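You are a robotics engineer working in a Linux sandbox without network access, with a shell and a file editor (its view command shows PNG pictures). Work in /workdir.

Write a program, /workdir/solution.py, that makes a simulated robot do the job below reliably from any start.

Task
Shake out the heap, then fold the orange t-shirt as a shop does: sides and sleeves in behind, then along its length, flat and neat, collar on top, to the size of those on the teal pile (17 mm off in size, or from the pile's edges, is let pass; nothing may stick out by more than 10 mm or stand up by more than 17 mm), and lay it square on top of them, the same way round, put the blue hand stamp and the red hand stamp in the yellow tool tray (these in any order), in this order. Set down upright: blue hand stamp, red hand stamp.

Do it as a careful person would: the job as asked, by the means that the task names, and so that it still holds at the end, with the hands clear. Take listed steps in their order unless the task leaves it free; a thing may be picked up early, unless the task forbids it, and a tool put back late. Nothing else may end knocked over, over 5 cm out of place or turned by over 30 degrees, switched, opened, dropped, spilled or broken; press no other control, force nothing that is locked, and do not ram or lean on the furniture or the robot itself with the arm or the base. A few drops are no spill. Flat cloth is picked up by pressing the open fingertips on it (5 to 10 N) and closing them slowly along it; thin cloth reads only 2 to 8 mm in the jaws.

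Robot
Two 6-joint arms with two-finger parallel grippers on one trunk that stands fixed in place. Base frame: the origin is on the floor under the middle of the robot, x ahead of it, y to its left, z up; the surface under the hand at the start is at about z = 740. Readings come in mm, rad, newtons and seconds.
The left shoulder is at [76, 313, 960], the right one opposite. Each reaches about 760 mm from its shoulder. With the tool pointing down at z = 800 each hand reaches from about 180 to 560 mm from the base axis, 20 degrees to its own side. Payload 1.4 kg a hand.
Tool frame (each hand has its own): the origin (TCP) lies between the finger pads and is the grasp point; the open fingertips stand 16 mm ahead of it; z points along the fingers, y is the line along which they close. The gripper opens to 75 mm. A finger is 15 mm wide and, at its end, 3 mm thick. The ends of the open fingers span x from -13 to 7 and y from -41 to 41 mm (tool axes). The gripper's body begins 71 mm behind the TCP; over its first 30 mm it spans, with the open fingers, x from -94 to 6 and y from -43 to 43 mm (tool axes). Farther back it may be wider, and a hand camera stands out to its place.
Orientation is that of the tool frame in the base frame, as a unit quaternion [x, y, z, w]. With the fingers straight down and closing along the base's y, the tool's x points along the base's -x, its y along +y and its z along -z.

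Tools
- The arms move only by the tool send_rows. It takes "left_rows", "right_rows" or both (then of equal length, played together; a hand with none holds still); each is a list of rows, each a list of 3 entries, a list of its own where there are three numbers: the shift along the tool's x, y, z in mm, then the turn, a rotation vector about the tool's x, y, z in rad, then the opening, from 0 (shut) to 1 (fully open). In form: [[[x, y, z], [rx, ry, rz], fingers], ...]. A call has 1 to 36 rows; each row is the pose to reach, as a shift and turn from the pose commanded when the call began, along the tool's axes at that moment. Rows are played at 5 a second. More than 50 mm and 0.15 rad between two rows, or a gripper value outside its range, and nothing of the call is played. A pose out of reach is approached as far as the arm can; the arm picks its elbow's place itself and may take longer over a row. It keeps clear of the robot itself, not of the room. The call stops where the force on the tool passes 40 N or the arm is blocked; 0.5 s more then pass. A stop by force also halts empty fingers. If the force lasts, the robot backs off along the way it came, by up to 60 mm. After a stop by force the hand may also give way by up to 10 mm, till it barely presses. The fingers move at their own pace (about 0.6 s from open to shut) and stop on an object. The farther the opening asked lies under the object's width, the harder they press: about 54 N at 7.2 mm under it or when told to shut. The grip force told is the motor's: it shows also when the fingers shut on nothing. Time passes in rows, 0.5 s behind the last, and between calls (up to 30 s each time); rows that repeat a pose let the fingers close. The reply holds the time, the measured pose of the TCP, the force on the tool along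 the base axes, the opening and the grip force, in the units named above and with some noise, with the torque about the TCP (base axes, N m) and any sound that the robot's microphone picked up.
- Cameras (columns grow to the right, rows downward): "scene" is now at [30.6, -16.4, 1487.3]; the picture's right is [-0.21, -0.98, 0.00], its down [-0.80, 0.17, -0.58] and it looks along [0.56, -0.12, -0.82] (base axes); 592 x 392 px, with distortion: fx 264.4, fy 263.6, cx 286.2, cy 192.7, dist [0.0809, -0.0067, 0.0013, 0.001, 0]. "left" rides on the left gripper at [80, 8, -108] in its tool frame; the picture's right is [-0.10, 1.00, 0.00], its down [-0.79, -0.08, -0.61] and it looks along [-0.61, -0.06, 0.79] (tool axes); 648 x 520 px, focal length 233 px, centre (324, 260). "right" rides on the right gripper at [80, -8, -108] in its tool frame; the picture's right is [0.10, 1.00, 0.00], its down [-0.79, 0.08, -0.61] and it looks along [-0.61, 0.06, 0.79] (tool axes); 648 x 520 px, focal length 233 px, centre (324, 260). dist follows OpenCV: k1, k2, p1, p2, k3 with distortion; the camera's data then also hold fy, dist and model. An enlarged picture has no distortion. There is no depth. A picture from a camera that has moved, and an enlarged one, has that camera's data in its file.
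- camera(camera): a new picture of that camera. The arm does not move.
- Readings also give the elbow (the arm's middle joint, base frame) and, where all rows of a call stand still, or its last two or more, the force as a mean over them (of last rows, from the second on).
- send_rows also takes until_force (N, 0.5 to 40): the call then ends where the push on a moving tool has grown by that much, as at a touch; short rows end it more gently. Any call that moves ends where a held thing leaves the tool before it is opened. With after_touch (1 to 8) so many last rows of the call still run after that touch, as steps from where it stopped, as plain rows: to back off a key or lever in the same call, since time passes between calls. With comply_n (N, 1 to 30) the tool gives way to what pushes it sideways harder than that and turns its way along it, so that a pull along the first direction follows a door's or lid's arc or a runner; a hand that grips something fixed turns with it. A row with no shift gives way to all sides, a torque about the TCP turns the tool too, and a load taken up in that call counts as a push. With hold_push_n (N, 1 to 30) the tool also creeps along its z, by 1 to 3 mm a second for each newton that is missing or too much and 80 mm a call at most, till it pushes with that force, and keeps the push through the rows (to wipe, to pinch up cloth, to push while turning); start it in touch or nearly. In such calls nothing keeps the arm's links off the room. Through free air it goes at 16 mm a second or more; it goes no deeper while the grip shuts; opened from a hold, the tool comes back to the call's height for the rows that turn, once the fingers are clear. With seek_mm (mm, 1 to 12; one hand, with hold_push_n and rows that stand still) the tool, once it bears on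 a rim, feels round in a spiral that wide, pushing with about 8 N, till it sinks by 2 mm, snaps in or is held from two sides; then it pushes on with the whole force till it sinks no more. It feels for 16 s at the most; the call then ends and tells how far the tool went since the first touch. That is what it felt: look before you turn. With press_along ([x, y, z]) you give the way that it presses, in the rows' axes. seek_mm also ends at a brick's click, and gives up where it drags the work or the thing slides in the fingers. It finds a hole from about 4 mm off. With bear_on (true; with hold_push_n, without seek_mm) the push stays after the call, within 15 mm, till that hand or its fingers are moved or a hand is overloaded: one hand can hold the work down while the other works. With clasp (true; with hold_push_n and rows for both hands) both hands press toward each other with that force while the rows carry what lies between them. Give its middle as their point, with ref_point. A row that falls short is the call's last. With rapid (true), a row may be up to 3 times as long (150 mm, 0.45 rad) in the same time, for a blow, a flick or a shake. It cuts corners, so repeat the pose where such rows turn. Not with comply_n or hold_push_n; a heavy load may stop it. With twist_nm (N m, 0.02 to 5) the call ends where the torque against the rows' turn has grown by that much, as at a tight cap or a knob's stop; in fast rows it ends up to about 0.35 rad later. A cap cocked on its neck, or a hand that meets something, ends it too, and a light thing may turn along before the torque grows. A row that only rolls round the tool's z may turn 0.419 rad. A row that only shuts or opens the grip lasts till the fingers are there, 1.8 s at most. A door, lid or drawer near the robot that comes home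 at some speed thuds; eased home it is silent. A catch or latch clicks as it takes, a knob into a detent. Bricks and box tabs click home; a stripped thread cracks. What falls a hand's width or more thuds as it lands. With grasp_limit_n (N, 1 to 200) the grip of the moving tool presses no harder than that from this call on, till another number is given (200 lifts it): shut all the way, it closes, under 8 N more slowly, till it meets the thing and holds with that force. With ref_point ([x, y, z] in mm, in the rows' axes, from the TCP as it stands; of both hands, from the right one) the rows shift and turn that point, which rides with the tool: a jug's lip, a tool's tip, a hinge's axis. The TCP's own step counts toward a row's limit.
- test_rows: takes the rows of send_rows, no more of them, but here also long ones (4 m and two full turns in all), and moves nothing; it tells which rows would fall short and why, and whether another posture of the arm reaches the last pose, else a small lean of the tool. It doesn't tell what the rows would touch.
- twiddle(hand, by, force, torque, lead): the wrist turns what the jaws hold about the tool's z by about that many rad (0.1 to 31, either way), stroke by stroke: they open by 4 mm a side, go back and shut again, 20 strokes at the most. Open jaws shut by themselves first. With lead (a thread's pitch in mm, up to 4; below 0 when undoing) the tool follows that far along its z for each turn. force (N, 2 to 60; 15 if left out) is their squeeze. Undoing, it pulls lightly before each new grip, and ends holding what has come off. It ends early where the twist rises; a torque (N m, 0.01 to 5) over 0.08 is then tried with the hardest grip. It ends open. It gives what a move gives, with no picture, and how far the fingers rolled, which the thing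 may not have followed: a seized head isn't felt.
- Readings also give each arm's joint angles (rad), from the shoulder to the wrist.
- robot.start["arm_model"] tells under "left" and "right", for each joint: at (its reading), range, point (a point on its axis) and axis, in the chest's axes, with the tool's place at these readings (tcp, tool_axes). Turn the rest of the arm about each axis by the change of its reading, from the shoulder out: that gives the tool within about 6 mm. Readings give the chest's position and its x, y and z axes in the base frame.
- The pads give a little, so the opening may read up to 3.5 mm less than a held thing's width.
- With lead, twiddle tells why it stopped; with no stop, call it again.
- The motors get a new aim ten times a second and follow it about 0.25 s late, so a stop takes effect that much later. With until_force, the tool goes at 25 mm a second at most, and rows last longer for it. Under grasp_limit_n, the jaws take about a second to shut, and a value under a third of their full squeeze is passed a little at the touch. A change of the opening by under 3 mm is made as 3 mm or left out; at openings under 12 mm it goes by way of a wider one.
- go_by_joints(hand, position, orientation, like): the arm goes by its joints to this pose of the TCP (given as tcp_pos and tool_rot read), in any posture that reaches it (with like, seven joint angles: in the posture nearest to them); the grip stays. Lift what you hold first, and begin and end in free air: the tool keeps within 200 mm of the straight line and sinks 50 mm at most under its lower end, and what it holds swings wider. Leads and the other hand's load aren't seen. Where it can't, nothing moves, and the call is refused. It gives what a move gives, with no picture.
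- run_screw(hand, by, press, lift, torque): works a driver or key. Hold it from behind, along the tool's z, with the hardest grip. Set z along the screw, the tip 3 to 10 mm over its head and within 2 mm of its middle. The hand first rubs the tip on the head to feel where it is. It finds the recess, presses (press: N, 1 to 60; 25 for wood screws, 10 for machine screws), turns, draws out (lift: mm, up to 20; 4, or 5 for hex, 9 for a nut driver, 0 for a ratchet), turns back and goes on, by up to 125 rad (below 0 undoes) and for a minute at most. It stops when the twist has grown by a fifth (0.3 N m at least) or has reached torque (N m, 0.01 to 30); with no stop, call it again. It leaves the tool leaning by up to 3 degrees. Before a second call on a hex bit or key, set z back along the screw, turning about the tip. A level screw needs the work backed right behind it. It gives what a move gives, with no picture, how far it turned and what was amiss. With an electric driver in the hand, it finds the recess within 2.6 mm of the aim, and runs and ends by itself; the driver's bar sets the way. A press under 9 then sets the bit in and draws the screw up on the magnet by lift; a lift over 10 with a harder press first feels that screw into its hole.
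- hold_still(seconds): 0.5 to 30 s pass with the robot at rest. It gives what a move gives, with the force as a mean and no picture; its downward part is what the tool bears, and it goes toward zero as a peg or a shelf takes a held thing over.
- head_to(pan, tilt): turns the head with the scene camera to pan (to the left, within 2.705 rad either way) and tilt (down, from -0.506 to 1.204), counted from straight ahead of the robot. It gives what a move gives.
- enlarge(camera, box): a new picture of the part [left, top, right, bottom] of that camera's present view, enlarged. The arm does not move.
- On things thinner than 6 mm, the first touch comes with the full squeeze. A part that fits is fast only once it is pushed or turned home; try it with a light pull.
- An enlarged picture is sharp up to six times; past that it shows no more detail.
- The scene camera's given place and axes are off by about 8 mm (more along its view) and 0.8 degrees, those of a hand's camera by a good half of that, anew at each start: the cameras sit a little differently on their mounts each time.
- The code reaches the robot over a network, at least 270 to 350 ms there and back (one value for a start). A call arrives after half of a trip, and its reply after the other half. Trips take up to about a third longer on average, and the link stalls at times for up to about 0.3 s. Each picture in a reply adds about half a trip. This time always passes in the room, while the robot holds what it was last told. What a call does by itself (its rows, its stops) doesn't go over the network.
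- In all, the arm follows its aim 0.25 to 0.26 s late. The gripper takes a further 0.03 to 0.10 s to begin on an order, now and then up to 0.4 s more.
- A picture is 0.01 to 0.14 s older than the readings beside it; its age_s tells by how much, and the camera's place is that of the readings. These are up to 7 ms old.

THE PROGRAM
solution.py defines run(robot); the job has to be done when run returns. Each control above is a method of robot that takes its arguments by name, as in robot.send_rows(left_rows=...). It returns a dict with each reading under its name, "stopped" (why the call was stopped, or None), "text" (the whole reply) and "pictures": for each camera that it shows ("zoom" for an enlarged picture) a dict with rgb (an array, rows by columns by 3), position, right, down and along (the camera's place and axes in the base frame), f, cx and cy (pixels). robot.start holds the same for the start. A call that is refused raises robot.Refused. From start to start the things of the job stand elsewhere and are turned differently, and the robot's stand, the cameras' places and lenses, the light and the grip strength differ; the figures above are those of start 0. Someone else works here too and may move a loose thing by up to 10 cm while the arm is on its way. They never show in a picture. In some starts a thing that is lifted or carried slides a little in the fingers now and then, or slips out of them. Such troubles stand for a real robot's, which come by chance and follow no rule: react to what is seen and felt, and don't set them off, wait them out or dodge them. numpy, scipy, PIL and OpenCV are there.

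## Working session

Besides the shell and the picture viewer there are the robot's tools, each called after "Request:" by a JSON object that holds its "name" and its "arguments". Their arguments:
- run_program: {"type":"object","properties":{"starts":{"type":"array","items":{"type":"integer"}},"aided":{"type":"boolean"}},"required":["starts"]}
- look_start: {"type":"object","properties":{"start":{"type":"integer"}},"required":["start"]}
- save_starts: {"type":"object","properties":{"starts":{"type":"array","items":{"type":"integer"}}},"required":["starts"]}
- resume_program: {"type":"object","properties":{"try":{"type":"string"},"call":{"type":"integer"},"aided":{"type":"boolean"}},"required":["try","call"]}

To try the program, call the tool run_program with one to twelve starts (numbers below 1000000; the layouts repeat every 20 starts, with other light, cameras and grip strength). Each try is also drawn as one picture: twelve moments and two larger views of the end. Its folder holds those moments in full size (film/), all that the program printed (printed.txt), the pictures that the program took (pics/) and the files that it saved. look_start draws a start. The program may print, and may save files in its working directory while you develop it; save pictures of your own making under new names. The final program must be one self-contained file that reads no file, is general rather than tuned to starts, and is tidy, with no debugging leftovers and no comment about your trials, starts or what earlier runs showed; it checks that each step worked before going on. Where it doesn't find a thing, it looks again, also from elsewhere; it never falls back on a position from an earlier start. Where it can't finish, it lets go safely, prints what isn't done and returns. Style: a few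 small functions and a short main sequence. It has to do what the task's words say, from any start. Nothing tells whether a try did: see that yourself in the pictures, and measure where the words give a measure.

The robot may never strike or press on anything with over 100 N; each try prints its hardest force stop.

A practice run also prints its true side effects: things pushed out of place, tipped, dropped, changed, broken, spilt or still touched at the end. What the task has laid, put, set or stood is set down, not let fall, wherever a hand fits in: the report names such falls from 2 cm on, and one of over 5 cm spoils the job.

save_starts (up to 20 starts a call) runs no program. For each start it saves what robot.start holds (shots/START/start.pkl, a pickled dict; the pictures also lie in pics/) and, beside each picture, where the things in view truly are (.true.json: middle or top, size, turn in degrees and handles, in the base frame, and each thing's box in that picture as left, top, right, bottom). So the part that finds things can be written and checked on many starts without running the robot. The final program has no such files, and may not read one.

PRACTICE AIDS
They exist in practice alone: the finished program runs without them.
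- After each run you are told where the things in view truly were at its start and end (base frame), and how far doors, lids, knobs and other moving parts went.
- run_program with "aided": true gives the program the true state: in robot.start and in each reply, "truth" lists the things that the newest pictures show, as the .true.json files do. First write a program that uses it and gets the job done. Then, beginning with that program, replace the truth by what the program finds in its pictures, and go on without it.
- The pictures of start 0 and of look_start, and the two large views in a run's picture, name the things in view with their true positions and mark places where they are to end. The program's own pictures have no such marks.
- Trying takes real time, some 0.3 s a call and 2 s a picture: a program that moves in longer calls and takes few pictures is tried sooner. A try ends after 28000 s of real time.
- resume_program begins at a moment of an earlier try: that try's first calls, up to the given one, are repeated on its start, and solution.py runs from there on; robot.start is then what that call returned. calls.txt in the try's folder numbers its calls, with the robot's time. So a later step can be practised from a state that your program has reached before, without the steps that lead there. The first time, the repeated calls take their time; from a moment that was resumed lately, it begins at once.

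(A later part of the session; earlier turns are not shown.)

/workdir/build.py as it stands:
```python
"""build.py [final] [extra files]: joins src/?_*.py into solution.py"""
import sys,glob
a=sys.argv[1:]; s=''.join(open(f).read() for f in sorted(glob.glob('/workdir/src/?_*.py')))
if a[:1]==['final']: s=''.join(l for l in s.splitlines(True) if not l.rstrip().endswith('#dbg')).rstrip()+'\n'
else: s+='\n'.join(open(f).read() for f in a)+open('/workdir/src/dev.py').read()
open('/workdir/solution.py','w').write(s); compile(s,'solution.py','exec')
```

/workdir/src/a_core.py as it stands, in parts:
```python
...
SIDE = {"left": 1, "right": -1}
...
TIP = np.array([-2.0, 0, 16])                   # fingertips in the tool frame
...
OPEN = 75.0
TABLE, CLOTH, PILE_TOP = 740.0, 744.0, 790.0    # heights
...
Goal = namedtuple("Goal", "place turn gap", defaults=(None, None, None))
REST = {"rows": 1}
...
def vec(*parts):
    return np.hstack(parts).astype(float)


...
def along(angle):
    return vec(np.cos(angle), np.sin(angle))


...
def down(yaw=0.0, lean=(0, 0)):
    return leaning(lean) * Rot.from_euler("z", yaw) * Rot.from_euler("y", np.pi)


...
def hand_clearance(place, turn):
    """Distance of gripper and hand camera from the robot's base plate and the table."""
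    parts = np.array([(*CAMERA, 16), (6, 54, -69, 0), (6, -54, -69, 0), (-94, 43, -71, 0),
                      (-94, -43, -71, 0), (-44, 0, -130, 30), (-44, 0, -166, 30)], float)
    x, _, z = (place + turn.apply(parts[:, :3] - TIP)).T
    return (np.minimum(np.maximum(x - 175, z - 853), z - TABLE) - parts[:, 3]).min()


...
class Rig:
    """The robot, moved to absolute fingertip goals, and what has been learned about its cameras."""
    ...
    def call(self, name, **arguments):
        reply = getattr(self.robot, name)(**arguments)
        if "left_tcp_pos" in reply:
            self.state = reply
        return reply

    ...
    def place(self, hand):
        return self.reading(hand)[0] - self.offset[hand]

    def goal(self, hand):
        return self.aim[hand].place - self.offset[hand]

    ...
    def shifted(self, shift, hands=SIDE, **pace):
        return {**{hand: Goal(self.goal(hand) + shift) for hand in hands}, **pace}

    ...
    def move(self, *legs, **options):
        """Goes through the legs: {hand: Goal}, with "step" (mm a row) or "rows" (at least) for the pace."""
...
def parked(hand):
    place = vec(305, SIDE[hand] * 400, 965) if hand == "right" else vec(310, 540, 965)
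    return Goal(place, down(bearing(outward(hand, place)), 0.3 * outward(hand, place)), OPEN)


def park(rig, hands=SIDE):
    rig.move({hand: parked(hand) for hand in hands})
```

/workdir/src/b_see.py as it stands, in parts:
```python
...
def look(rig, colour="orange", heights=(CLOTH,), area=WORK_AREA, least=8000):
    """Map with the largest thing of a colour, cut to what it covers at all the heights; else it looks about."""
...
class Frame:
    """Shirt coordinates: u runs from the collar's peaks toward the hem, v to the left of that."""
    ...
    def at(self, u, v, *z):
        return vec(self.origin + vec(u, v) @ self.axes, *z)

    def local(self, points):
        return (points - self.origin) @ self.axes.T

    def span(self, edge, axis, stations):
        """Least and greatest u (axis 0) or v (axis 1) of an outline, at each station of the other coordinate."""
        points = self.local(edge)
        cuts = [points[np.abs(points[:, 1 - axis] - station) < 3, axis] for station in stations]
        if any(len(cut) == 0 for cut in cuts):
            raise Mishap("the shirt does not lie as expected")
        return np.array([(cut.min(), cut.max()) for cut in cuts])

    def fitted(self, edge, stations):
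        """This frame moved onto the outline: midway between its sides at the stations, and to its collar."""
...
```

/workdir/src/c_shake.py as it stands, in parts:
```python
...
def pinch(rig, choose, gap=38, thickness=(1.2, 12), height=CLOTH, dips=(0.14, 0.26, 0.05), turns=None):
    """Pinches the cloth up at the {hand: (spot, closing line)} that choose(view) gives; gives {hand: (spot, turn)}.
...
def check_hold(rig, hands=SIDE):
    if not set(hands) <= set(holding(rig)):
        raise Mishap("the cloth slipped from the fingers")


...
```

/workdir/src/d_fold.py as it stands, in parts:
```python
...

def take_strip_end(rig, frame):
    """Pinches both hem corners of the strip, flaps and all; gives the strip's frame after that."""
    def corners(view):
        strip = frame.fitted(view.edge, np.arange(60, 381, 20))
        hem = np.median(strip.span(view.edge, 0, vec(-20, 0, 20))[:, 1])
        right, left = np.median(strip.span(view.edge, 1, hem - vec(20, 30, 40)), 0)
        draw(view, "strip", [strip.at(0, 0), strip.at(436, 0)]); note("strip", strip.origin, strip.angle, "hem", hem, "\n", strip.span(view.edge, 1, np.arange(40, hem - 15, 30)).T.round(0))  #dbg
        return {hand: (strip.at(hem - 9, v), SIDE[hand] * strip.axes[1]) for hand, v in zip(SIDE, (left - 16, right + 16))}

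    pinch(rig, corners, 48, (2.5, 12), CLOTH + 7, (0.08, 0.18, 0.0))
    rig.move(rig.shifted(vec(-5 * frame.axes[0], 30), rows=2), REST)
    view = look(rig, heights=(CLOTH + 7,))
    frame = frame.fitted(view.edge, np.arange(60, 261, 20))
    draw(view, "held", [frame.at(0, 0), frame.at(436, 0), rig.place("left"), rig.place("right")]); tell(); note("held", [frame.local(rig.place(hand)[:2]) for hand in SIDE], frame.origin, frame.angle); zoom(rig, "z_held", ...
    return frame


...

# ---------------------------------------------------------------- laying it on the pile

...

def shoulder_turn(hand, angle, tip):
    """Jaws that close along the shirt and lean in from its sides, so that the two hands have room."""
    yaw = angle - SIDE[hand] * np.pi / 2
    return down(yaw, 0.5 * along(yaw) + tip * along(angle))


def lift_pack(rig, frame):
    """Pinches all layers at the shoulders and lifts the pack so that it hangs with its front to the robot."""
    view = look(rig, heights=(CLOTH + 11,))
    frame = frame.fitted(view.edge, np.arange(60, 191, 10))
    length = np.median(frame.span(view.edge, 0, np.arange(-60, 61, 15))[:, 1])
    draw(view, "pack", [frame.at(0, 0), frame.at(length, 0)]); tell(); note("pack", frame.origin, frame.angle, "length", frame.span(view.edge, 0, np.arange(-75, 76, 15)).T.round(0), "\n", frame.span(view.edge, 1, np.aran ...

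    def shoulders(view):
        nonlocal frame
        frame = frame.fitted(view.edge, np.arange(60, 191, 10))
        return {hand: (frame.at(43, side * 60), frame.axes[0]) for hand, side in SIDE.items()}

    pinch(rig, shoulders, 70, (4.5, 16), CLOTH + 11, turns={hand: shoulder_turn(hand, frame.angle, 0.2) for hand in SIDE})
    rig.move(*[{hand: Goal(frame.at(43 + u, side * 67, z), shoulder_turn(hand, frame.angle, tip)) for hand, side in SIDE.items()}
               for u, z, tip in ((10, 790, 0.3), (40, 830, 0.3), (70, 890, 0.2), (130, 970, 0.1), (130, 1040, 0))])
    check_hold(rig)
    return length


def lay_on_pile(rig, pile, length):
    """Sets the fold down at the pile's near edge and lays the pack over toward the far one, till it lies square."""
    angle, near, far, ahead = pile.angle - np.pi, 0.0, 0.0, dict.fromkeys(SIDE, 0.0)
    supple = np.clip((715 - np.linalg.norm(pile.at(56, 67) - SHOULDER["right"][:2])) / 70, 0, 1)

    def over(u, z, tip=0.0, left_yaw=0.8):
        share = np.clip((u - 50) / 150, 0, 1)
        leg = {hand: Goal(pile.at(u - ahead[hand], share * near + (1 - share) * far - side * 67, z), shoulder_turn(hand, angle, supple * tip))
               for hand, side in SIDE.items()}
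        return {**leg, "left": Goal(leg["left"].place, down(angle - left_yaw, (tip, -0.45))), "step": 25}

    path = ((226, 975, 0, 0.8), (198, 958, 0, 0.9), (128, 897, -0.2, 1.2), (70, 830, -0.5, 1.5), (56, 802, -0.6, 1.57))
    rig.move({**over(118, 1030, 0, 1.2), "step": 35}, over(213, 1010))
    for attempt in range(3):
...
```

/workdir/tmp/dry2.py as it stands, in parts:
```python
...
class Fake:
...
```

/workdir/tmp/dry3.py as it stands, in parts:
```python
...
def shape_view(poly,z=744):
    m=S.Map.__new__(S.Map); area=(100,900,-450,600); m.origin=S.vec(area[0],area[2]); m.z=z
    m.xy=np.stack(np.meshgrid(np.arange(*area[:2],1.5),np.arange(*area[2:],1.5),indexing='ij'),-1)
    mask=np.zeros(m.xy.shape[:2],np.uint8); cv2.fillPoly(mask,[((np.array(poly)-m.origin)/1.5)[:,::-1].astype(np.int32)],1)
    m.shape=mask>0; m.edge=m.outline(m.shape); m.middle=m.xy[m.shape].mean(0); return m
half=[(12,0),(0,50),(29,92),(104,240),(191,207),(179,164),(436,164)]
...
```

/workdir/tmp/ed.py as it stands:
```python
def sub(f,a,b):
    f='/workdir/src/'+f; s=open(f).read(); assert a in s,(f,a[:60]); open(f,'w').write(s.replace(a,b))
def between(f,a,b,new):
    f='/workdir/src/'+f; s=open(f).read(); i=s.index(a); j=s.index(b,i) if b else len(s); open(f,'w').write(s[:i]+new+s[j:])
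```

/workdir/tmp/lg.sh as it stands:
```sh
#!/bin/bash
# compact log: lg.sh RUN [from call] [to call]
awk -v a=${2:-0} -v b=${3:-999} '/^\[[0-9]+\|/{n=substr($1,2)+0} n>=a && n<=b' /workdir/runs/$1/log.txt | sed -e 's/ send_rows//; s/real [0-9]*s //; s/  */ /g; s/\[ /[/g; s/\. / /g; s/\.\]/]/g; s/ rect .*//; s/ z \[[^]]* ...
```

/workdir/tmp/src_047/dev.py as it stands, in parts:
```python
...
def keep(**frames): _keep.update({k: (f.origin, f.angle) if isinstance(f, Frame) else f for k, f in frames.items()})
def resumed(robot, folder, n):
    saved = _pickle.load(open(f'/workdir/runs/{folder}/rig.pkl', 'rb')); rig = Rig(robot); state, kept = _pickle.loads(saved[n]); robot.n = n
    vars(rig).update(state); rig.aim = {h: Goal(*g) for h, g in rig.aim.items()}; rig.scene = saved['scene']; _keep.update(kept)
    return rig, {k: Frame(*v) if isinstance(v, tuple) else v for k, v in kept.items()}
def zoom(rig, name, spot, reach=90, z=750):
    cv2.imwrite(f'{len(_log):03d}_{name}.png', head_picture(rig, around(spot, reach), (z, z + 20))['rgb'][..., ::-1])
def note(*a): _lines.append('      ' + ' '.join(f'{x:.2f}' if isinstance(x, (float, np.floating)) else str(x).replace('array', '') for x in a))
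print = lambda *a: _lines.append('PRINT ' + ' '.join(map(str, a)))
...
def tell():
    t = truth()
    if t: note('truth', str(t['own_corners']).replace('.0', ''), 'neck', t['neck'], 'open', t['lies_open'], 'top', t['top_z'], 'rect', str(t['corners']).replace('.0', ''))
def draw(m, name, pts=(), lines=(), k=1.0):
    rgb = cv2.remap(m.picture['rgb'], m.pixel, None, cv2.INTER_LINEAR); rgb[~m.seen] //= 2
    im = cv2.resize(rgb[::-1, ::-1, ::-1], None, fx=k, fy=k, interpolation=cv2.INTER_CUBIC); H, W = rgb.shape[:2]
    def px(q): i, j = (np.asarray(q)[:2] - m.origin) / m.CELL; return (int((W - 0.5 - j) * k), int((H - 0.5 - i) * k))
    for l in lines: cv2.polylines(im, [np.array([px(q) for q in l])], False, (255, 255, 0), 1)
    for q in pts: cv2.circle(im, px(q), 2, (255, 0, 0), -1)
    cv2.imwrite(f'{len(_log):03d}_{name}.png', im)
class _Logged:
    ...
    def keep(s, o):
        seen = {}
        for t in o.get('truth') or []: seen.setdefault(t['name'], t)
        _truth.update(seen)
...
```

View /workdir/tmp/s.png

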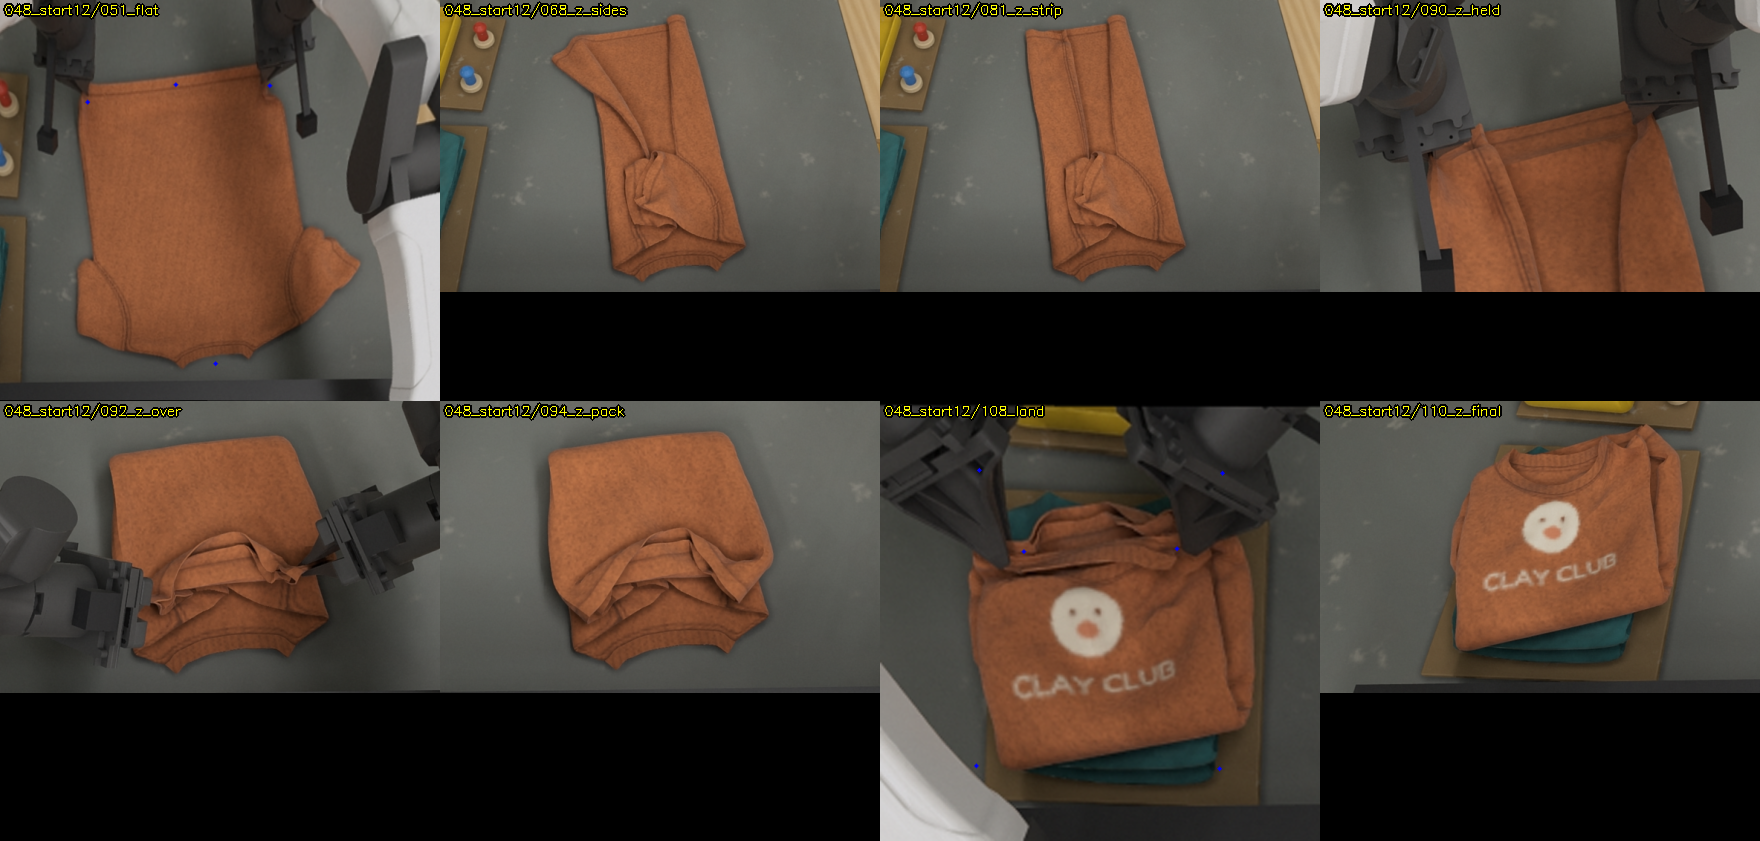

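```bash
cd /workdir && bash tmp/lg.sh 048_start12 76 112 330; tail -n +60 runs/048_start12/calls.txt | head -30 | cut -c1-100
```

```text
[76|45] t=176.9  | l goal [577 122 715] err [7.4 -4.5 29.2] F [0.3 -0.2 10.9] gap 37.6 | register left [-1.5 3 ] differ 0.031 offset [-13 -7.1 -2 ] hand off spot [0.7 -3 ]
[78|46] t=180.0  | l goal [590 116 744] err [-1.5 -0.3 2.2] F [-3.3 0.6 0.2] gap 2.2 | pinched left miss [-0.2 2.1] z 746.68 gap 2.20 offset [-14.1 -5 -2 ] view 0.64
[79|47] t=182.5  | l goal [633 12 755] err [-2.3 0.4 2.4] F [-1.6 0.6 0.3] gap 2.2 | turned left [585.5 117.9] to [632.7 12.4] miss [-2.3 0.4 2.4]
[80|48] t=188.2  | l goal [310 540 965] err [0.4 1.9 1.6] F [-1 -2 -2] gap 74.8 | corner right [341.2 -90.1] 427.26 | strip [221.6 -73.3] 0.14 hem 430.23  | [[-91 -89 -90 -89 -90 -90 -91 -90 -91 -91 -90 -89 -87] | [91 92 91 89 88 88 87 87 91 91 91 92 91]] | truth [[623,0,751],[647,-94,747],[306,-26,772],[280,-30,750]] neck [224.
[84|49] t=195.0  | l goal [628 58 772] err [1.2 -3.8 11.5] F [0.2 -0.2 1.5] gap 47.7 | r goal [649 -85 772] err [1.9 1.3 14.1] F [0.7 0.6 0.6] gap 47.5
[85|50] t=198.6  | l goal [611 69 711] err [9 -8.2 32.6] F [-4.1 -1.1 10.2] gap 47.7
[86|51] t=206.7  | l goal [627 62 746] err [-1.3 -2 9.3] F [-3.7 1.7 1 ] gap 3.7 | pinched left miss [8.2 -2.5] z 755.38 gap 3.70 offset [-14.1 -5 -2.3] view 0.39
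[87|52] t=210.3  | r goal [631 -92 711] err [14.3 5.9 40.8] F [-3.9 -2.4 12.9] gap 47.5
[88|53] t=218.6  | r goal [648 -86 746] err [0.4 -0.4 2.8] F [-0.9 0.1 0.7] gap 5.5 | pinched right miss [3.5 1.2] z 749.31 gap 5.50 offset [-10.5 -7.5 5.1] view 0.39
[89|54] t=220.1  | l goal [622 61 776] err [-3.2 1.8 -16.1] F [2.1 -1.2 -1.2] gap 3.7 | r goal [643 -87 776] err [1.7 -0.2 -10 ] F [3.4 1.1 -0.5] gap 5.3 | truth [[624,27,752],[647,-94,758],[316,-27,771],[286,-30,751]] neck [229.0,-75.0,742.0] open 0.51 top 786.00 | held [([408.6,78.3]),([412.1,-73.8])] [226 -73.2] 0.14
[92|55] t=227.7  | l goal [287 4 770] err [0.4 -1.8 3.8] F [0.1 0.7 0.7] gap 3.5 | r goal [306 -130 770] err [-0.8 -0.4 -2.2] F [0.7 0 -0.4] gap 5.3 | fold end 71.02 [(([71.2,66.1]),774),(([70.2,-68.3]),768)]
[94|56] t=239.0  | l goal [310 540 965] err [0.9 -1.5 -0.2] F [-1.7 -3.3 -2.6] gap 75.0 | r goal [305 -400 965] err [0.6 1.6 -3 ] F [-1.9 1.3 -1.9] gap 74.8 | pile [328 332.8] -0.01 [[7.5 17.5 6.5] | [225.1 229 228.5]] [[-94 -91.8 -86.5] | [89 80.7 75.6]] {'name': 'folded teal t-shirt','centre': [323.0,328.0,780.0],'size': [189.
[99|57] t=246.5  | l goal [260 -8 776] err [-0.2 -4.3 4.3] F [0.1 -0.4 1.4] gap 70.0 | r goal [274 -127 776] err [3.7 3.5 5.1] F [0.1 0.6 1.9] gap 70.0
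[100|58] t=249.2  | l goal [259 -1 734] err [0.9 -5.8 14 ] F [-3.2 6.5 16.2] gap 69.7
[101|59] t=258.7  | l goal [260 -4 750] err [6.6 -6.6 2.5] F [1.2 -1 -0.6] gap 7.0 | pinched left miss [0.5 -0.9] z 752.52 gap 7.00 offset [-14.1 -5 -1.9] view 0.45
[102|60] t=261.2  | r goal [271 -131 739] err [1.5 3.1 13.2] F [-3.3 -8.7 30.4] gap 69.7
[103|61] t=265.6  | r goal [271 -130 750] err [6.1 8 3.3] F [1.5 0.2 -0.1] gap 7.5 | pinched right miss [2.2 0.4] z 753.31 gap 7.50 offset [-10.5 -7.5 1.9] view 0.45
[104|62] t=268.5  | l goal [388 14 1040] err [-0.2 -2.3 1.4] F [0.8 -1.2 0 ] gap 7.0 | r goal [404 -119 1040] err [-0.9 -0 0.6] F [-2.1 0 -3.2] gap 7.3
[105|63] t=272.7  | l goal [230 401 1010] err [1 -6.4 0.3] F [1.2 -1 0.8] gap 7.0 | r goal [229 267 1010] err [-0 7 -7.2] F [3.1 7.5 1.6] gap 7.3
[106|64] t=274.2  | l goal [217 401 975] err [-1.2 -6.2 3.3] F [-0.2 -1.8 -0.2] gap 7.0 | r goal [216 267 975] err [-0 6.4 13.4] F [0.7 1.3 0.5] gap 7.3
[107|65] t=277.7  | l goal [387 399 802] err [-6.3 -8.2 10.1] F [-3.4 -1.9 2.2] gap 7.0 | r goal [386 265 802] err [-3 7.8 19.7] F [1.2 1.9 0.6] gap 7.3 | truth [[362,372,796],[373,260,824],[335,360,795],[337,367,802]] neck [355.0,335.0,821.0] open 0.25 top 845.00 | land: fold [-0.3 -20.9] middle [9.3 15.8] [(([62.2,-58.8]),812)
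[109|66] t=290.6  | l goal [310 540 965] err [0.4 -2.6 -2.7] F [2.2 1.8 1 ] gap 75.0 | r goal [305 -400 965] err [0.1 4.7 -1.5] F [1.8 0.1 1.4] gap 74.6 | truth [[366,372,800],[419,271,803],[338,361,796],[340,367,809]] neck [409.0,340.0,802.0] open 0.29 top 830.00 | final [[25 22 26 23 17 12 6 1 -1 -10 -10] | [194 232 230 225 22
60 139.2 s send_rows
61 139.6 s enlarge
62 142.7 s send_rows
63 143.1 s camera
64 145.8 s send_rows
65 146.3 s camera
66 154.2 s send_rows
67 157.6 s send_rows
68 162.6 s send_rows
69 162.9 s enlarge
70 163.6 s enlarge
71 164.2 s enlarge
72 168.7 s send_rows
73 169.1 s camera
74 172.6 s send_rows
75 173.1 s camera
76 176.9 s send_rows
77 177.3 s camera
78 180.0 s send_rows
79 182.5 s send_rows
80 188.2 s send_rows
81 188.6 s enlarge
82 189.2 s enlarge
83 189.7 s enlarge
84 195.0 s send_rows
85 198.6 s send_rows
86 206.7 s send_rows
87 210.3 s send_rows
88 218.6 s send_rows
89 220.1 s send_rows
```

```bash
cd /workdir && cp -r src tmp/src_048 && cat > /tmp/p.py <<'E'
import sys; sys.path.insert(0,'/workdir/tmp')
from ed import *
between('d_fold.py','def take_strip_end','# ---------------------------------------------------------------- laying','''def shoulder_turn(hand, angle, tip):
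    """Jaws that close along the shirt and lean in from its sides, so that the two hands have room."""
    yaw = angle - SIDE[hand] * np.pi / 2
    return down(yaw, 0.5 * along(yaw) + tip * along(angle))


def at_shoulders(frame, u, z, tip, half=67, **pace):
    return {**{hand: Goal(frame.at(u, side * half, z), shoulder_turn(hand, frame.angle, tip)) for hand, side in SIDE.items()}, **pace}


def fold_length(rig, frame):
    """Lifts the strip by its shoulders, which draws the hem nearer, and lays the collar half over onto the hem half."""
    def shoulders(view):
        nonlocal frame
        frame = frame.fitted(view.edge, np.arange(60, 381, 20))
        draw(view, "strip", [frame.at(0, 0), frame.at(436, 0)]); note("strip", frame.origin, frame.angle, "\\n", frame.span(view.edge, 1, np.arange(40, 415, 30)).T.round(0))  #dbg
        return {hand: (frame.at(34, side * 66), frame.axes[0]) for hand, side in SIDE.items()}

    pinch(rig, shoulders, 56, (2.5, 14), CLOTH + 7, turns={hand: shoulder_turn(hand, frame.angle, 0.2) for hand in SIDE})
    rig.move(*[at_shoulders(frame, *stage, 69) for stage in ((36, 790, 0.3), (30, 880, 0.3), (25, 1000, 0.2))], REST)
    check_hold(rig)
    view = look(rig)
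    draw(view, "raised", [frame.at(300, 0), frame.at(436, 0)]); tell(); note("raised", frame.span(view.edge, 0, np.arange(-75, 76, 15)).T.round(0)); zoom(rig, "z_raised", frame.at(200, 0), 250)  #dbg
    hem = np.median(frame.span(view.edge, 0, np.arange(-30, 31, 15))[:, 1])
    end = hem - 30
    rig.move(*[at_shoulders(frame, u, z, tip, 69, step=35) for u, z, tip in (
        (min(25, end - 190), 955, 0.1), (end - 150, 915, -0.1), (end - 70, 865, -0.4), (end - 20, 805, -0.6), (end, 772, -0.6))], REST)
    check_hold(rig)
    note("fold end", end, [(frame.local(rig.place(hand)[:2]), round(rig.place(hand)[2])) for hand in SIDE]); zoom(rig, "z_over", frame.at(hem - 100, 0), 160)  #dbg
    forward = vec(frame.axes[0], 0)
    rig.move({hand: Goal(gap=26) for hand in SIDE}, rig.shifted(45 * forward, rows=4),
             {hand: Goal(rig.goal(hand) + 50 * forward + (0, side * 26, 140)) for hand, side in SIDE.items()},
             {hand: parked(hand) for hand in SIDE})
    return Frame(frame.at(hem + 30, 0), frame.angle + np.pi)


''')
between('d_fold.py','def shoulder_turn(hand, angle, tip):\n    """Jaws that close along the shirt and lean in from its sides, so that the two hands have room."""\n    yaw = angle - SIDE[hand] * np.pi / 2\n    return down(yaw, 0.5 * along(yaw) + tip * along(angle))\n\n\ndef lift_pack','def lift_pack','')
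E
python3 /tmp/p.py; grep -n "^def " src/d_fold.py
cat > exp/e8.py <<'E'
def experiment(robot):
    rig, kept = resumed(robot, '048_start12', 48)
    frame = fold_length(rig, kept['frame']); keep(frame=frame)
    view = look(rig, heights=(CLOTH + 15,)); frame = frame.fitted(view.edge, np.arange(60, 191, 10))
    draw(view, "pack", [frame.at(0, 0), frame.at(229, 0)]); tell(); note("pack", frame.origin, frame.angle, "length", frame.span(view.edge, 0, np.arange(-75, 76, 15)).T.round(0), "\n", frame.span(view.edge, 1, np.arange(30, 211, 20)).T.round(0))
    zoom(rig, 'z_pack', frame.at(115, 0), 150)
E
python3 build.py exp/e8.py; cat > tmp/dry4.py <<'E'
import sys; sys.path.insert(0,'/workdir/tmp'); sys.path.insert(0,'/workdir')
src=open('/workdir/tmp/dry3.py').read().split('for n,py in')[0]; exec(src)
for n,py in ((0,330),(4,239),(5,397)):
    f=Fake(n); rig=S.Rig(f); S.park(rig); print('=== start',n)
    y=np.clip(py-370,-130,-55); lane=S.Frame(S.vec(230,y),np.arctan2(-15-y,420) if y>-100 else 0.15)
    views=[shape_view([lane.at(*p) for p in strip]),shape_view([lane.at(*p) for p in [(0,92),(260,92),(260,-92),(0,-92)]])]
    S.look=lambda *a,**k: views.pop(0)
    f.thick=4; fr=S.fold_length(rig,lane); print(f.t, fr.origin)
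E
python3 tmp/dry4.py
```

```text
3:def turn_over(rig, hand, spot, turn, end):
17:def fold_sleeve(rig, frame, hand, tilt=0.072):
27:def fold_corner(rig, frame, hand):
39:def shoulder_turn(hand, angle, tip):
45:def at_shoulders(frame, u, z, tip, half=67, **pace):
49:def fold_length(rig, frame):
77:def find_pile(rig):
86:def lift_pack(rig, frame):
105:def lay_on_pile(rig, pile, length):
=== start 0
call 7 1 rows; worst (np.float64(0.58), 4, 'left', 0, array([258.,  17., 790.]))
30.3 [518.6 -28.5]
=== start 4
call 2 2 rows; worst (np.float64(0.87), 2, 'left', 19, array([252., -61., 775.]))
call 3 5 rows; worst (np.float64(0.87), 2, 'left', 0, array([252., -61., 773.]))
call 4 10 rows; worst (np.float64(0.87), 2, 'left', 0, array([252., -61., 749.]))
call 7 1 rows; worst (np.float64(0.82), -2, 'left', 0, array([254., -58., 790.]))
30.5 [516.3 -87.5]
=== start 5
call 7 1 rows; worst (np.float64(0.58), 4, 'left', 0, array([258.,  17., 790.]))
30.5 [518.6 -28.5]
```

```bash
cd /workdir && cat > /tmp/p.py <<'E'
import sys; sys.path.insert(0,'/workdir/tmp')
from ed import *
sub('d_fold.py','CLOTH + 7, turns={hand: shoulder_turn(hand, frame.angle, 0.2)','CLOTH + 7, turns={hand: shoulder_turn(hand, frame.angle, 0.14)')
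sub('d_fold.py','((36, 790, 0.3), (30, 880, 0.3), (25, 1000, 0.2))','((38, 790, 0.14), (34, 880, 0.2), (25, 1000, 0.2))')
E
python3 /tmp/p.py; python3 build.py exp/e8.py; python3 tmp/dry4.py
```

```text
=== start 0
30.3 [518.6 -28.5]
=== start 4
30.5 [516.3 -87.5]
=== start 5
30.5 [518.6 -28.5]
```

Request:
{"name": "resume_program", "arguments": {"try": "048_start12", "call": 80, "aided": true}}

```text
start 12: the program ran to its end; ended at 221 s after 9 calls; force stops 0; side effects: none; picture: runs/049_start12/film.png
truly, at the start (base frame, mm): orange t-shirt middle [334.0, -258.0, 772.0], its own corners (two of the hem, then the upper outer ends) [[330.0, -179.0, 741.0], [339.0, -251.0, 741.0], [236.0, -307.0, 741.0], [411.0, -203.0, 741.0]], the middle of its top edge [312.0, -342.0, 745.0], 21% lying open; blue hand stamp middle [522.0, 244.0, 771.0], turned -96.0 degrees; tray top [583.0, 351.0, 753.0], turned -96.0 degrees; red hand stamp middle [611.0, 234.0, 771.0], turned -96.0 degrees; folded teal t-shirt middle [323.0, 328.0, 780.0], turned -91.0 degrees; folded teal t-shirt middle [318.0, 334.0, 759.0], turned -94.0 degrees; shirt pile ware board middle [321.0, 331.0, 744.0], turned -93.0 degrees; yellow tool tray middle [583.0, 351.0, 764.0], turned -96.0 degrees; class ware board middle [580.0, 318.0, 744.0], turned -96.0 degrees
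truly, at the end (base frame, mm): orange t-shirt middle [417.0, -51.0, 748.0], its own corners (two of the hem, then the upper outer ends) [[623.0, 0.0, 751.0], [647.0, -94.0, 747.0], [306.0, -26.0, 772.0], [280.0, -30.0, 750.0]], the middle of its top edge [224.0, -75.0, 742.0], 52% lying open; blue hand stamp middle [522.0, 244.0, 771.0], turned -96.0 degrees; tray top [583.0, 351.0, 753.0], turned -96.0 degrees; red hand stamp middle [611.0, 234.0, 771.0], turned -96.0 degrees; folded teal t-shirt middle [323.0, 328.0, 780.0], turned -91.0 degrees; folded teal t-shirt middle [318.0, 334.0, 759.0], turned -94.0 degrees; shirt pile ware board middle [321.0, 331.0, 744.0], turned -93.0 degrees; yellow tool tray middle [583.0, 351.0, 764.0], turned -96.0 degrees; class ware board middle [580.0, 318.0, 744.0], turned -96.0 degrees
```

```bash
cd /workdir; bash tmp/lg.sh 049_start12 0 112 600; tail -12 runs/049_start12/log.txt | cut -c1-200
```

```text
 | strip [221.6 -73.1] 0.14  | [[-91 -90 -91 -90 -90 -90 -91 -91 -90 -91 -90 -89 -88] | [91 91 91 89 88 88 87 87 90 90 91 91 90]] | truth [[623,0,751],[647,-94,747],[306,-26,772],[280,-30,750]] neck [224.0,-75.0,742.0] open 0.52 top 774.00
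[2|49] t=193.7 ["left hand out of reach,approached as far as the arm can: row 20 (row 20: the arm would meet the robot's body; short by 18.0 mm and 0.0 rad)"] | l goal [246 -3 773] err [-1.1 -1.7 53.9] F [-0.6 0.1 1.7] gap 55.7 | r goal [264 -134 773] err [0.7 0.7 36 ] F [0.3 -1.1 1.9] gap 55.7 |PRINT Mishap in pinch: a move was cut short (out of reach)
[3|50] t=199.0  | l goal [310 540 965] err [-2 2.2 1.5] F [-1.6 -2.7 -1.5] gap 74.8 | r goal [305 -400 965] err [-0.2 2.9 -4.5] F [-1.6 -0.1 -2.2] gap 74.6 | strip [221.6 -73.3] 0.14  | [[-91 -90 -90 -89 -90 -90 -91 -90 -91 -91 -90 -89 -87] | [91 92 91 89 88 88 87 87 91 91 91 92 90]] | truth [[623,0,751],[647,-94,747],[306,-26,772],[280,-30,750]] neck [224.0,-75.0,742.0] open 0.52 top 774.00
[5|51] t=204.5 ["left hand out of reach,approached as far as the arm can: row 20 (row 20: the arm would meet the robot's body; short by 15.0 mm and 0.0 rad)"] | l goal [246 -3 773] err [1 -0.5 49.5] F [0.8 0.5 -0.5] gap 55.7 | r goal [265 -134 773] err [1.9 0.6 31.6] F [0.6 -0.6 2 ] gap 55.7 |PRINT Mishap in pinch: a move was cut short (out of reach)
[6|52] t=209.8  | l goal [310 540 965] err [-5 -0.2 -3.6] F [-1.5 -1.7 -1.5] gap 74.8 | r goal [305 -400 965] err [-1.6 0.4 -2.1] F [-1.6 1.3 -2.3] gap 74.6 | strip [221.6 -73.3] 0.14  | [[-91 -90 -91 -89 -90 -90 -91 -90 -91 -91 -90 -89 -87] | [92 92 91 89 88 88 87 87 91 91 91 92 90]] | truth [[623,0,751],[647,-94,747],[306,-26,772],[280,-30,750]] neck [224.0,-75.0,742.0] open 0.52 top 774.00
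[8|53] t=215.4 ["left hand out of reach,approached as far as the arm can: row 20 (row 20: the arm would meet the robot's body; short by 24.0 mm and 0.0 rad)"] | l goal [246 -3 773] err [0.5 2.2 51.6] F [0.5 0.9 1.7] gap 55.7 | r goal [265 -134 773] err [-0 1.7 30.5] F [0.3 -0.2 1 ] gap 55.7 |PRINT Mishap in pinch: a move was cut short (out of reach)
[9|54] t=220.8  | l goal [310 540 965] err [0 0.3 2 ] F [-1.8 -1.5 -1.3] gap 74.8 | r goal [305 -400 965] err [-2.3 -0.8 -1.6] F [0.1 -0.4 -0.8] gap 74.6 |Traceback (most recent call last): | File "solution.py",line 1076,in run | try: _run(_Logged(robot)) | ~~~~^^^^^^^^^^^^^^^^ | File "solution.py",line 1013,in experiment | frame = fold_length(rig,kept['frame']); keep(frame=frame) | File "solution.py",line 817,in fold_length | pinch(rig,shoulders,56,(2.5,14),CLOTH + 7,turns={hand: shoulder_turn(hand,frame.angle,0.14) for hand in SIDE}) | ~~~~~^^^^^^^^^^^^^^^^^^^^^^^^^^^^^^^^^^^^^^^^^^^^^^^^^^^
  File "solution.py", line 1076, in run
    try: _run(_Logged(robot))
         ~~~~^^^^^^^^^^^^^^^^
  File "solution.py", line 1013, in experiment
    frame = fold_length(rig, kept['frame']); keep(frame=frame)
  File "solution.py", line 817, in fold_length
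    pinch(rig, shoulders, 56, (2.5, 14), CLOTH + 7, turns={hand: shoulder_turn(hand, frame.angle, 0.14) for hand in SIDE})
    ~~~~~^^^^^^^^^^^^^^^^^^^^^^^^^^^^^^^^^^^^^^^^^^^^^^^^^^^^^^^^^^^^^^^^^^^^^^^^^^^^^^^^^^^^^^^^^^^^^^^^^^^^^^^^^^^^^^^^^
  File "solution.py", line 580, in pinch
    raise Mishap("the cloth could not be pinched up")
<run_path>.Mishap: the cloth could not be pinched up
```

```bash
cd /workdir && cat > exp/e9.py <<'E'
def rows_for(rig, hand, poses):
    start, back = rig.aim[hand].place, rig.aim[hand].turn.inv()
    return [[(back.apply(p - t.apply(TIP) - start) + TIP).tolist(), (back * t).as_rotvec().tolist(), g / OPEN] for p, t, g in poses]
def experiment(robot):
    import re
    rig = Rig(robot); park(rig); out = []
    for hand in SIDE:
        s = SIDE[hand]
        for y in ((-60, 0, 330, 420) if hand == 'left' else (-200, -130, -20)):
            for lean, tip, yaw in ((0.5, 0.14, 1.43), (0.5, 0.0, 1.43), (0.5, 0.3, 1.43), (0.25, 0.14, 1.43), (0.7, 0.14, 1.43), (0.5, 0.14, 1.1), (0.5, 0.14, 1.75), (0.3, 0, 0.5), (0, 0, 0)):
                for z in (735,):
                    a = -s * yaw; turn = down(a, lean * along(a) + tip * along(0.0))
                    xs = np.arange(310, 190, -4.0)
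                    poses = [(vec(310, y, 900), turn, 60)] + [(vec(x, y, z), turn, 60) for x in xs]
                    r = rig.call('test_rows', **{hand + '_rows': rows_for(rig, hand, poses)})
                    m = re.search(r'row[s]? (\d+)', r['text']); k = int(m.group(1)) if m else None
                    x = xs[k - 2] if k and k > 1 else None
                    note('LIM', hand, y, lean, tip, yaw, k, x, x and round(hand_clearance(vec(x, y, z + 12), turn)), r['text'][:150].replace('\n', ' ') if len(out) < 3 or 'body' not in r['text'] else '')
                    out.append(1)
E
python3 build.py exp/e9.py
```

```text
(no output)
```

Request:
{"name": "run_program", "arguments": {"starts": [0], "aided": true}}

```text
start 0: the program ran to its end; ended at 25 s after 64 calls; force stops 0; side effects: none; picture: runs/050_start0/film.png
truly, at the start (base frame, mm): orange t-shirt middle [316.0, -252.0, 772.0], its own corners (two of the hem, then the upper outer ends) [[320.0, -331.0, 741.0], [311.0, -259.0, 741.0], [414.0, -203.0, 741.0], [239.0, -307.0, 741.0]], the middle of its top edge [338.0, -168.0, 745.0], 20% lying open; blue hand stamp middle [534.0, 236.0, 771.0], turned -99.0 degrees; tray top [601.0, 341.0, 753.0], turned -99.0 degrees; red hand stamp middle [623.0, 223.0, 771.0], turned -99.0 degrees; folded teal t-shirt middle [311.0, 330.0, 780.0], turned -91.0 degrees; folded teal t-shirt middle [305.0, 336.0, 759.0], turned -93.0 degrees; shirt pile ware board middle [308.0, 333.0, 744.0], turned -92.0 degrees
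truly, at the end (base frame, mm): orange t-shirt middle [316.0, -252.0, 772.0], its own corners (two of the hem, then the upper outer ends) [[320.0, -331.0, 741.0], [311.0, -259.0, 741.0], [414.0, -203.0, 741.0], [239.0, -307.0, 741.0]], the middle of its top edge [338.0, -168.0, 745.0], 20% lying open; blue hand stamp middle [534.0, 236.0, 771.0], turned -99.0 degrees; tray top [601.0, 341.0, 753.0], turned -99.0 degrees; red hand stamp middle [623.0, 223.0, 771.0], turned -99.0 degrees; folded teal t-shirt middle [311.0, 330.0, 780.0], turned -91.0 degrees; folded teal t-shirt middle [305.0, 336.0, 759.0], turned -93.0 degrees; shirt pile ware board middle [308.0, 333.0, 744.0], turned -92.0 degrees; yellow tool tray middle [601.0, 341.0, 764.0], turned -99.0 degrees; class ware board middle [596.0, 308.0, 744.0], turned -99.0 degrees
```

```bash
cd /workdir; grep -E "LIM|Error" runs/050_start0/log.txt | cut -c1-190
```

```text
      LIM left -60 0.50 0.14 1.43 21 234.00 -11 left hand would fall short: row 21, 22, 23, 24, 25, 26, 27, 28, 29, 30, 31 (row 21: the arm would meet the robot's body; short by 7.0 mm and 0
      LIM left -60 0.50 0.00 1.43 23 226.00 -9 left hand would fall short: row 23, 24, 25, 26, 27, 28, 29, 30, 31 (row 23: the arm would meet the robot's body; short by 7.0 mm and 0.0 rad; n
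      LIM left -60 0.50 0.30 1.43 18 246.00 -9 left hand would fall short: row 18, 19, 20, 21, 22, 23, 24, 25, 26, 27, 28, 29, 30, 31 (row 18: the arm would meet the robot's body; short by 4
      LIM left -60 0.25 0.14 1.43 21 234.00 -9 
      LIM left -60 0.70 0.14 1.43 20 238.00 -9 
      LIM left -60 0.50 0.14 1.10 18 246.00 -17 
      LIM left -60 0.50 0.14 1.75 19 242.00 7 
      LIM left -60 0.30 0 0.50 9 282.00 -10 
      LIM left -60 0 0 0 17 250.00 2 
      LIM left 0 0.50 0.14 1.43 21 234.00 -11 
      LIM left 0 0.50 0.00 1.43 23 226.00 -9 
      LIM left 0 0.50 0.30 1.43 18 246.00 -9 
      LIM left 0 0.25 0.14 1.43 21 234.00 -9 
      LIM left 0 0.70 0.14 1.43 20 238.00 -9 
      LIM left 0 0.50 0.14 1.10 18 246.00 -17 
      LIM left 0 0.50 0.14 1.75 19 242.00 7 
      LIM left 0 0.30 0 0.50 9 282.00 -10 
      LIM left 0 0 0 0 17 250.00 2 
      LIM left 330 0.50 0.14 1.43 21 234.00 -11 
      LIM left 330 0.50 0.00 1.43 23 226.00 -9 
      LIM left 330 0.50 0.30 1.43 18 246.00 -9 
      LIM left 330 0.25 0.14 1.43 21 234.00 -9 
      LIM left 330 0.70 0.14 1.43 12 270.00 23 left hand would fall short: row 12, 13, 14, 15, 16, 17, 18, 19, 20, 21, 22, 23, 24, 25, 26, 27, 28, 29, 30, 31 (row 12: joint 6 at its end (1 i
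      LIM left 330 0.50 0.14 1.10 19 242.00 -21 
      LIM left 330 0.50 0.14 1.75 1 None None left hand would fall short: row 1, 2, 3, 4, 5, 6, 7, 8, 9, 10, 11, 12, 13, 14, 15, 16, 17, 18, 19, 20, 21, 22, 23, 24, 25, 26, 27, 28, 29, 30, 3
      LIM left 330 0.30 0 0.50 9 282.00 -10 
      LIM left 330 0 0 0 17 250.00 2 
      LIM left 420 0.50 0.14 1.43 1 None None left hand would fall short: row 1, 2, 3, 4, 5, 6, 7, 8, 9, 10, 11, 12, 13, 14, 15, 16, 17, 18, 19, 20, 21, 22, 23, 24, 25, 26, 27, 28, 29, 30, 3
      LIM left 420 0.50 0.00 1.43 2 310.00 61 left hand would fall short: row 2, 3, 4, 5, 6, 7, 8, 9, 10, 11, 12, 13, 14, 15, 16, 17, 18, 19, 20, 21, 22, 23, 24, 25, 26, 27, 28, 29, 30, 31 (
      LIM left 420 0.50 0.30 1.43 1 None None left hand would fall short: row 1, 2, 3, 4, 5, 6, 7, 8, 9, 10, 11, 12, 13, 14, 15, 16, 17, 18, 19, 20, 21, 22, 23, 24, 25, 26, 27, 28, 29, 30, 3
      LIM left 420 0.25 0.14 1.43 17 250.00 7 left hand would fall short: row 17, 18, 19, 20, 21, 22, 23, 24, 25, 26, 27, 28, 29, 30, 31 (row 17: joint 6 at its end (1 is at the shoulder); s
      LIM left 420 0.70 0.14 1.43 1 None None left hand would fall short: row 1, 2, 3, 4, 5, 6, 7, 8, 9, 10, 11, 12, 13, 14, 15, 16, 17, 18, 19, 20, 21, 22, 23, 24, 25, 26, 27, 28, 29, 30, 3
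      LIM left 420 0.50 0.14 1.10 19 242.00 -21 
      LIM left 420 0.50 0.14 1.75 1 None None left hand would fall short: row 1, 2, 3, 4, 5, 6, 7, 8, 9, 10, 11, 12, 13, 14, 15, 16, 17, 18, 19, 20, 21, 22, 23, 24, 25, 26, 27, 28, 29, 30, 3
      LIM left 420 0.30 0 0.50 26 214.00 -28 
      LIM left 420 0 0 0 17 250.00 2 
      LIM right -200 0.50 0.14 1.43 20 238.00 -7 
      LIM right -200 0.50 0.00 1.43 23 226.00 -9 
      LIM right -200 0.50 0.30 1.43 18 246.00 -9 right hand would fall short: row 18, 19, 20, 21, 22, 23, 24, 25, 26, 27, 28, 29, 30, 31 (row 18: joint 3 at its end (1 is at the shoulder); s
      LIM right -200 0.25 0.14 1.43 21 234.00 -9 
      LIM right -200 0.70 0.14 1.43 20 238.00 -9 
      LIM right -200 0.50 0.14 1.10 18 246.00 -17 
      LIM right -200 0.50 0.14 1.75 19 242.00 7 
      LIM right -200 0.30 0 0.50 9 282.00 -10 
      LIM right -200 0 0 0 17 250.00 2 
      LIM right -130 0.50 0.14 1.43 20 238.00 -7 
      LIM right -130 0.50 0.00 1.43 23 226.00 -9 
      LIM right -130 0.50 0.30 1.43 18 246.00 -9 
      LIM right -130 0.25 0.14 1.43 21 234.00 -9 
      LIM right -130 0.70 0.14 1.43 20 238.00 -9 
      LIM right -130 0.50 0.14 1.10 18 246.00 -17 
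      LIM right -130 0.50 0.14 1.75 19 242.00 7 
      LIM right -130 0.30 0 0.50 9 282.00 -10 
      LIM right -130 0 0 0 17 250.00 2 
      LIM right -20 0.50 0.14 1.43 20 238.00 -7 
      LIM right -20 0.50 0.00 1.43 23 226.00 -9 
      LIM right -20 0.50 0.30 1.43 18 246.00 -9 
      LIM right -20 0.25 0.14 1.43 21 234.00 -9 
      LIM right -20 0.70 0.14 1.43 20 238.00 -9 
      LIM right -20 0.50 0.14 1.10 18 246.00 -17 
      LIM right -20 0.50 0.14 1.75 19 242.00 7 
      LIM right -20 0.30 0 0.50 9 282.00 -10 
      LIM right -20 0 0 0 17 250.00 2 
```

```bash
cd /workdir && cat > /tmp/p.py <<'E'
import sys; sys.path.insert(0,'/workdir/tmp')
from ed import *
sub('d_fold.py','return {hand: (frame.at(34, side * 66), frame.axes[0]) for hand, side in SIDE.items()}','return {hand: (frame.at(41, side * 66), frame.axes[0]) for hand, side in SIDE.items()}')
sub('d_fold.py','pinch(rig, shoulders, 56, (2.5, 14), CLOTH + 7, turns={hand: shoulder_turn(hand, frame.angle, 0.14)','pinch(rig, shoulders, 66, (2.5, 14), CLOTH + 7, turns={hand: shoulder_turn(hand, frame.angle, 0.08)')
sub('d_fold.py','((38, 790, 0.14), (34, 880, 0.2), (25, 1000, 0.2))','((45, 790, 0.08), (40, 880, 0.15), (30, 1000, 0.2))')
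sub('d_fold.py','min(25, end - 190), 955','max(30, end - 190), 955')
E
python3 /tmp/p.py; python3 build.py exp/e8.py; python3 tmp/dry4.py
```

```text
=== start 0
30.700000000000003 [518.6 -28.5]
=== start 4
30.900000000000002 [516.3 -87.5]
=== start 5
30.900000000000002 [518.6 -28.5]
```

Request:
{"name": "resume_program", "arguments": {"try": "048_start12", "call": 80, "aided": true}}

```text
start 12: the program ran to its end; ended at 226 s after 11 calls; force stops 1, the hardest at 40 N; side effects: none; picture: runs/051_start12/film.png
truly, at the start (base frame, mm): orange t-shirt middle [334.0, -258.0, 772.0], its own corners (two of the hem, then the upper outer ends) [[330.0, -179.0, 741.0], [339.0, -251.0, 741.0], [236.0, -307.0, 741.0], [411.0, -203.0, 741.0]], the middle of its top edge [312.0, -342.0, 745.0], 21% lying open; blue hand stamp middle [522.0, 244.0, 771.0], turned -96.0 degrees; tray top [583.0, 351.0, 753.0], turned -96.0 degrees; red hand stamp middle [611.0, 234.0, 771.0], turned -96.0 degrees; folded teal t-shirt middle [323.0, 328.0, 780.0], turned -91.0 degrees; folded teal t-shirt middle [318.0, 334.0, 759.0], turned -94.0 degrees; shirt pile ware board middle [321.0, 331.0, 744.0], turned -93.0 degrees; yellow tool tray middle [583.0, 351.0, 764.0], turned -96.0 degrees; class ware board middle [580.0, 318.0, 744.0], turned -96.0 degrees
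truly, at the end (base frame, mm): orange t-shirt middle [413.0, -52.0, 748.0], its own corners (two of the hem, then the upper outer ends) [[621.0, 2.0, 752.0], [644.0, -95.0, 747.0], [300.0, -29.0, 771.0], [275.0, -34.0, 750.0]], the middle of its top edge [220.0, -81.0, 742.0], 52% lying open; blue hand stamp middle [522.0, 244.0, 771.0], turned -96.0 degrees; tray top [583.0, 351.0, 753.0], turned -96.0 degrees; red hand stamp middle [611.0, 234.0, 771.0], turned -96.0 degrees; folded teal t-shirt middle [323.0, 328.0, 780.0], turned -91.0 degrees; folded teal t-shirt middle [318.0, 334.0, 759.0], turned -94.0 degrees; shirt pile ware board middle [321.0, 331.0, 744.0], turned -93.0 degrees; yellow tool tray middle [583.0, 351.0, 764.0], turned -96.0 degrees; class ware board middle [580.0, 318.0, 744.0], turned -96.0 degrees
```

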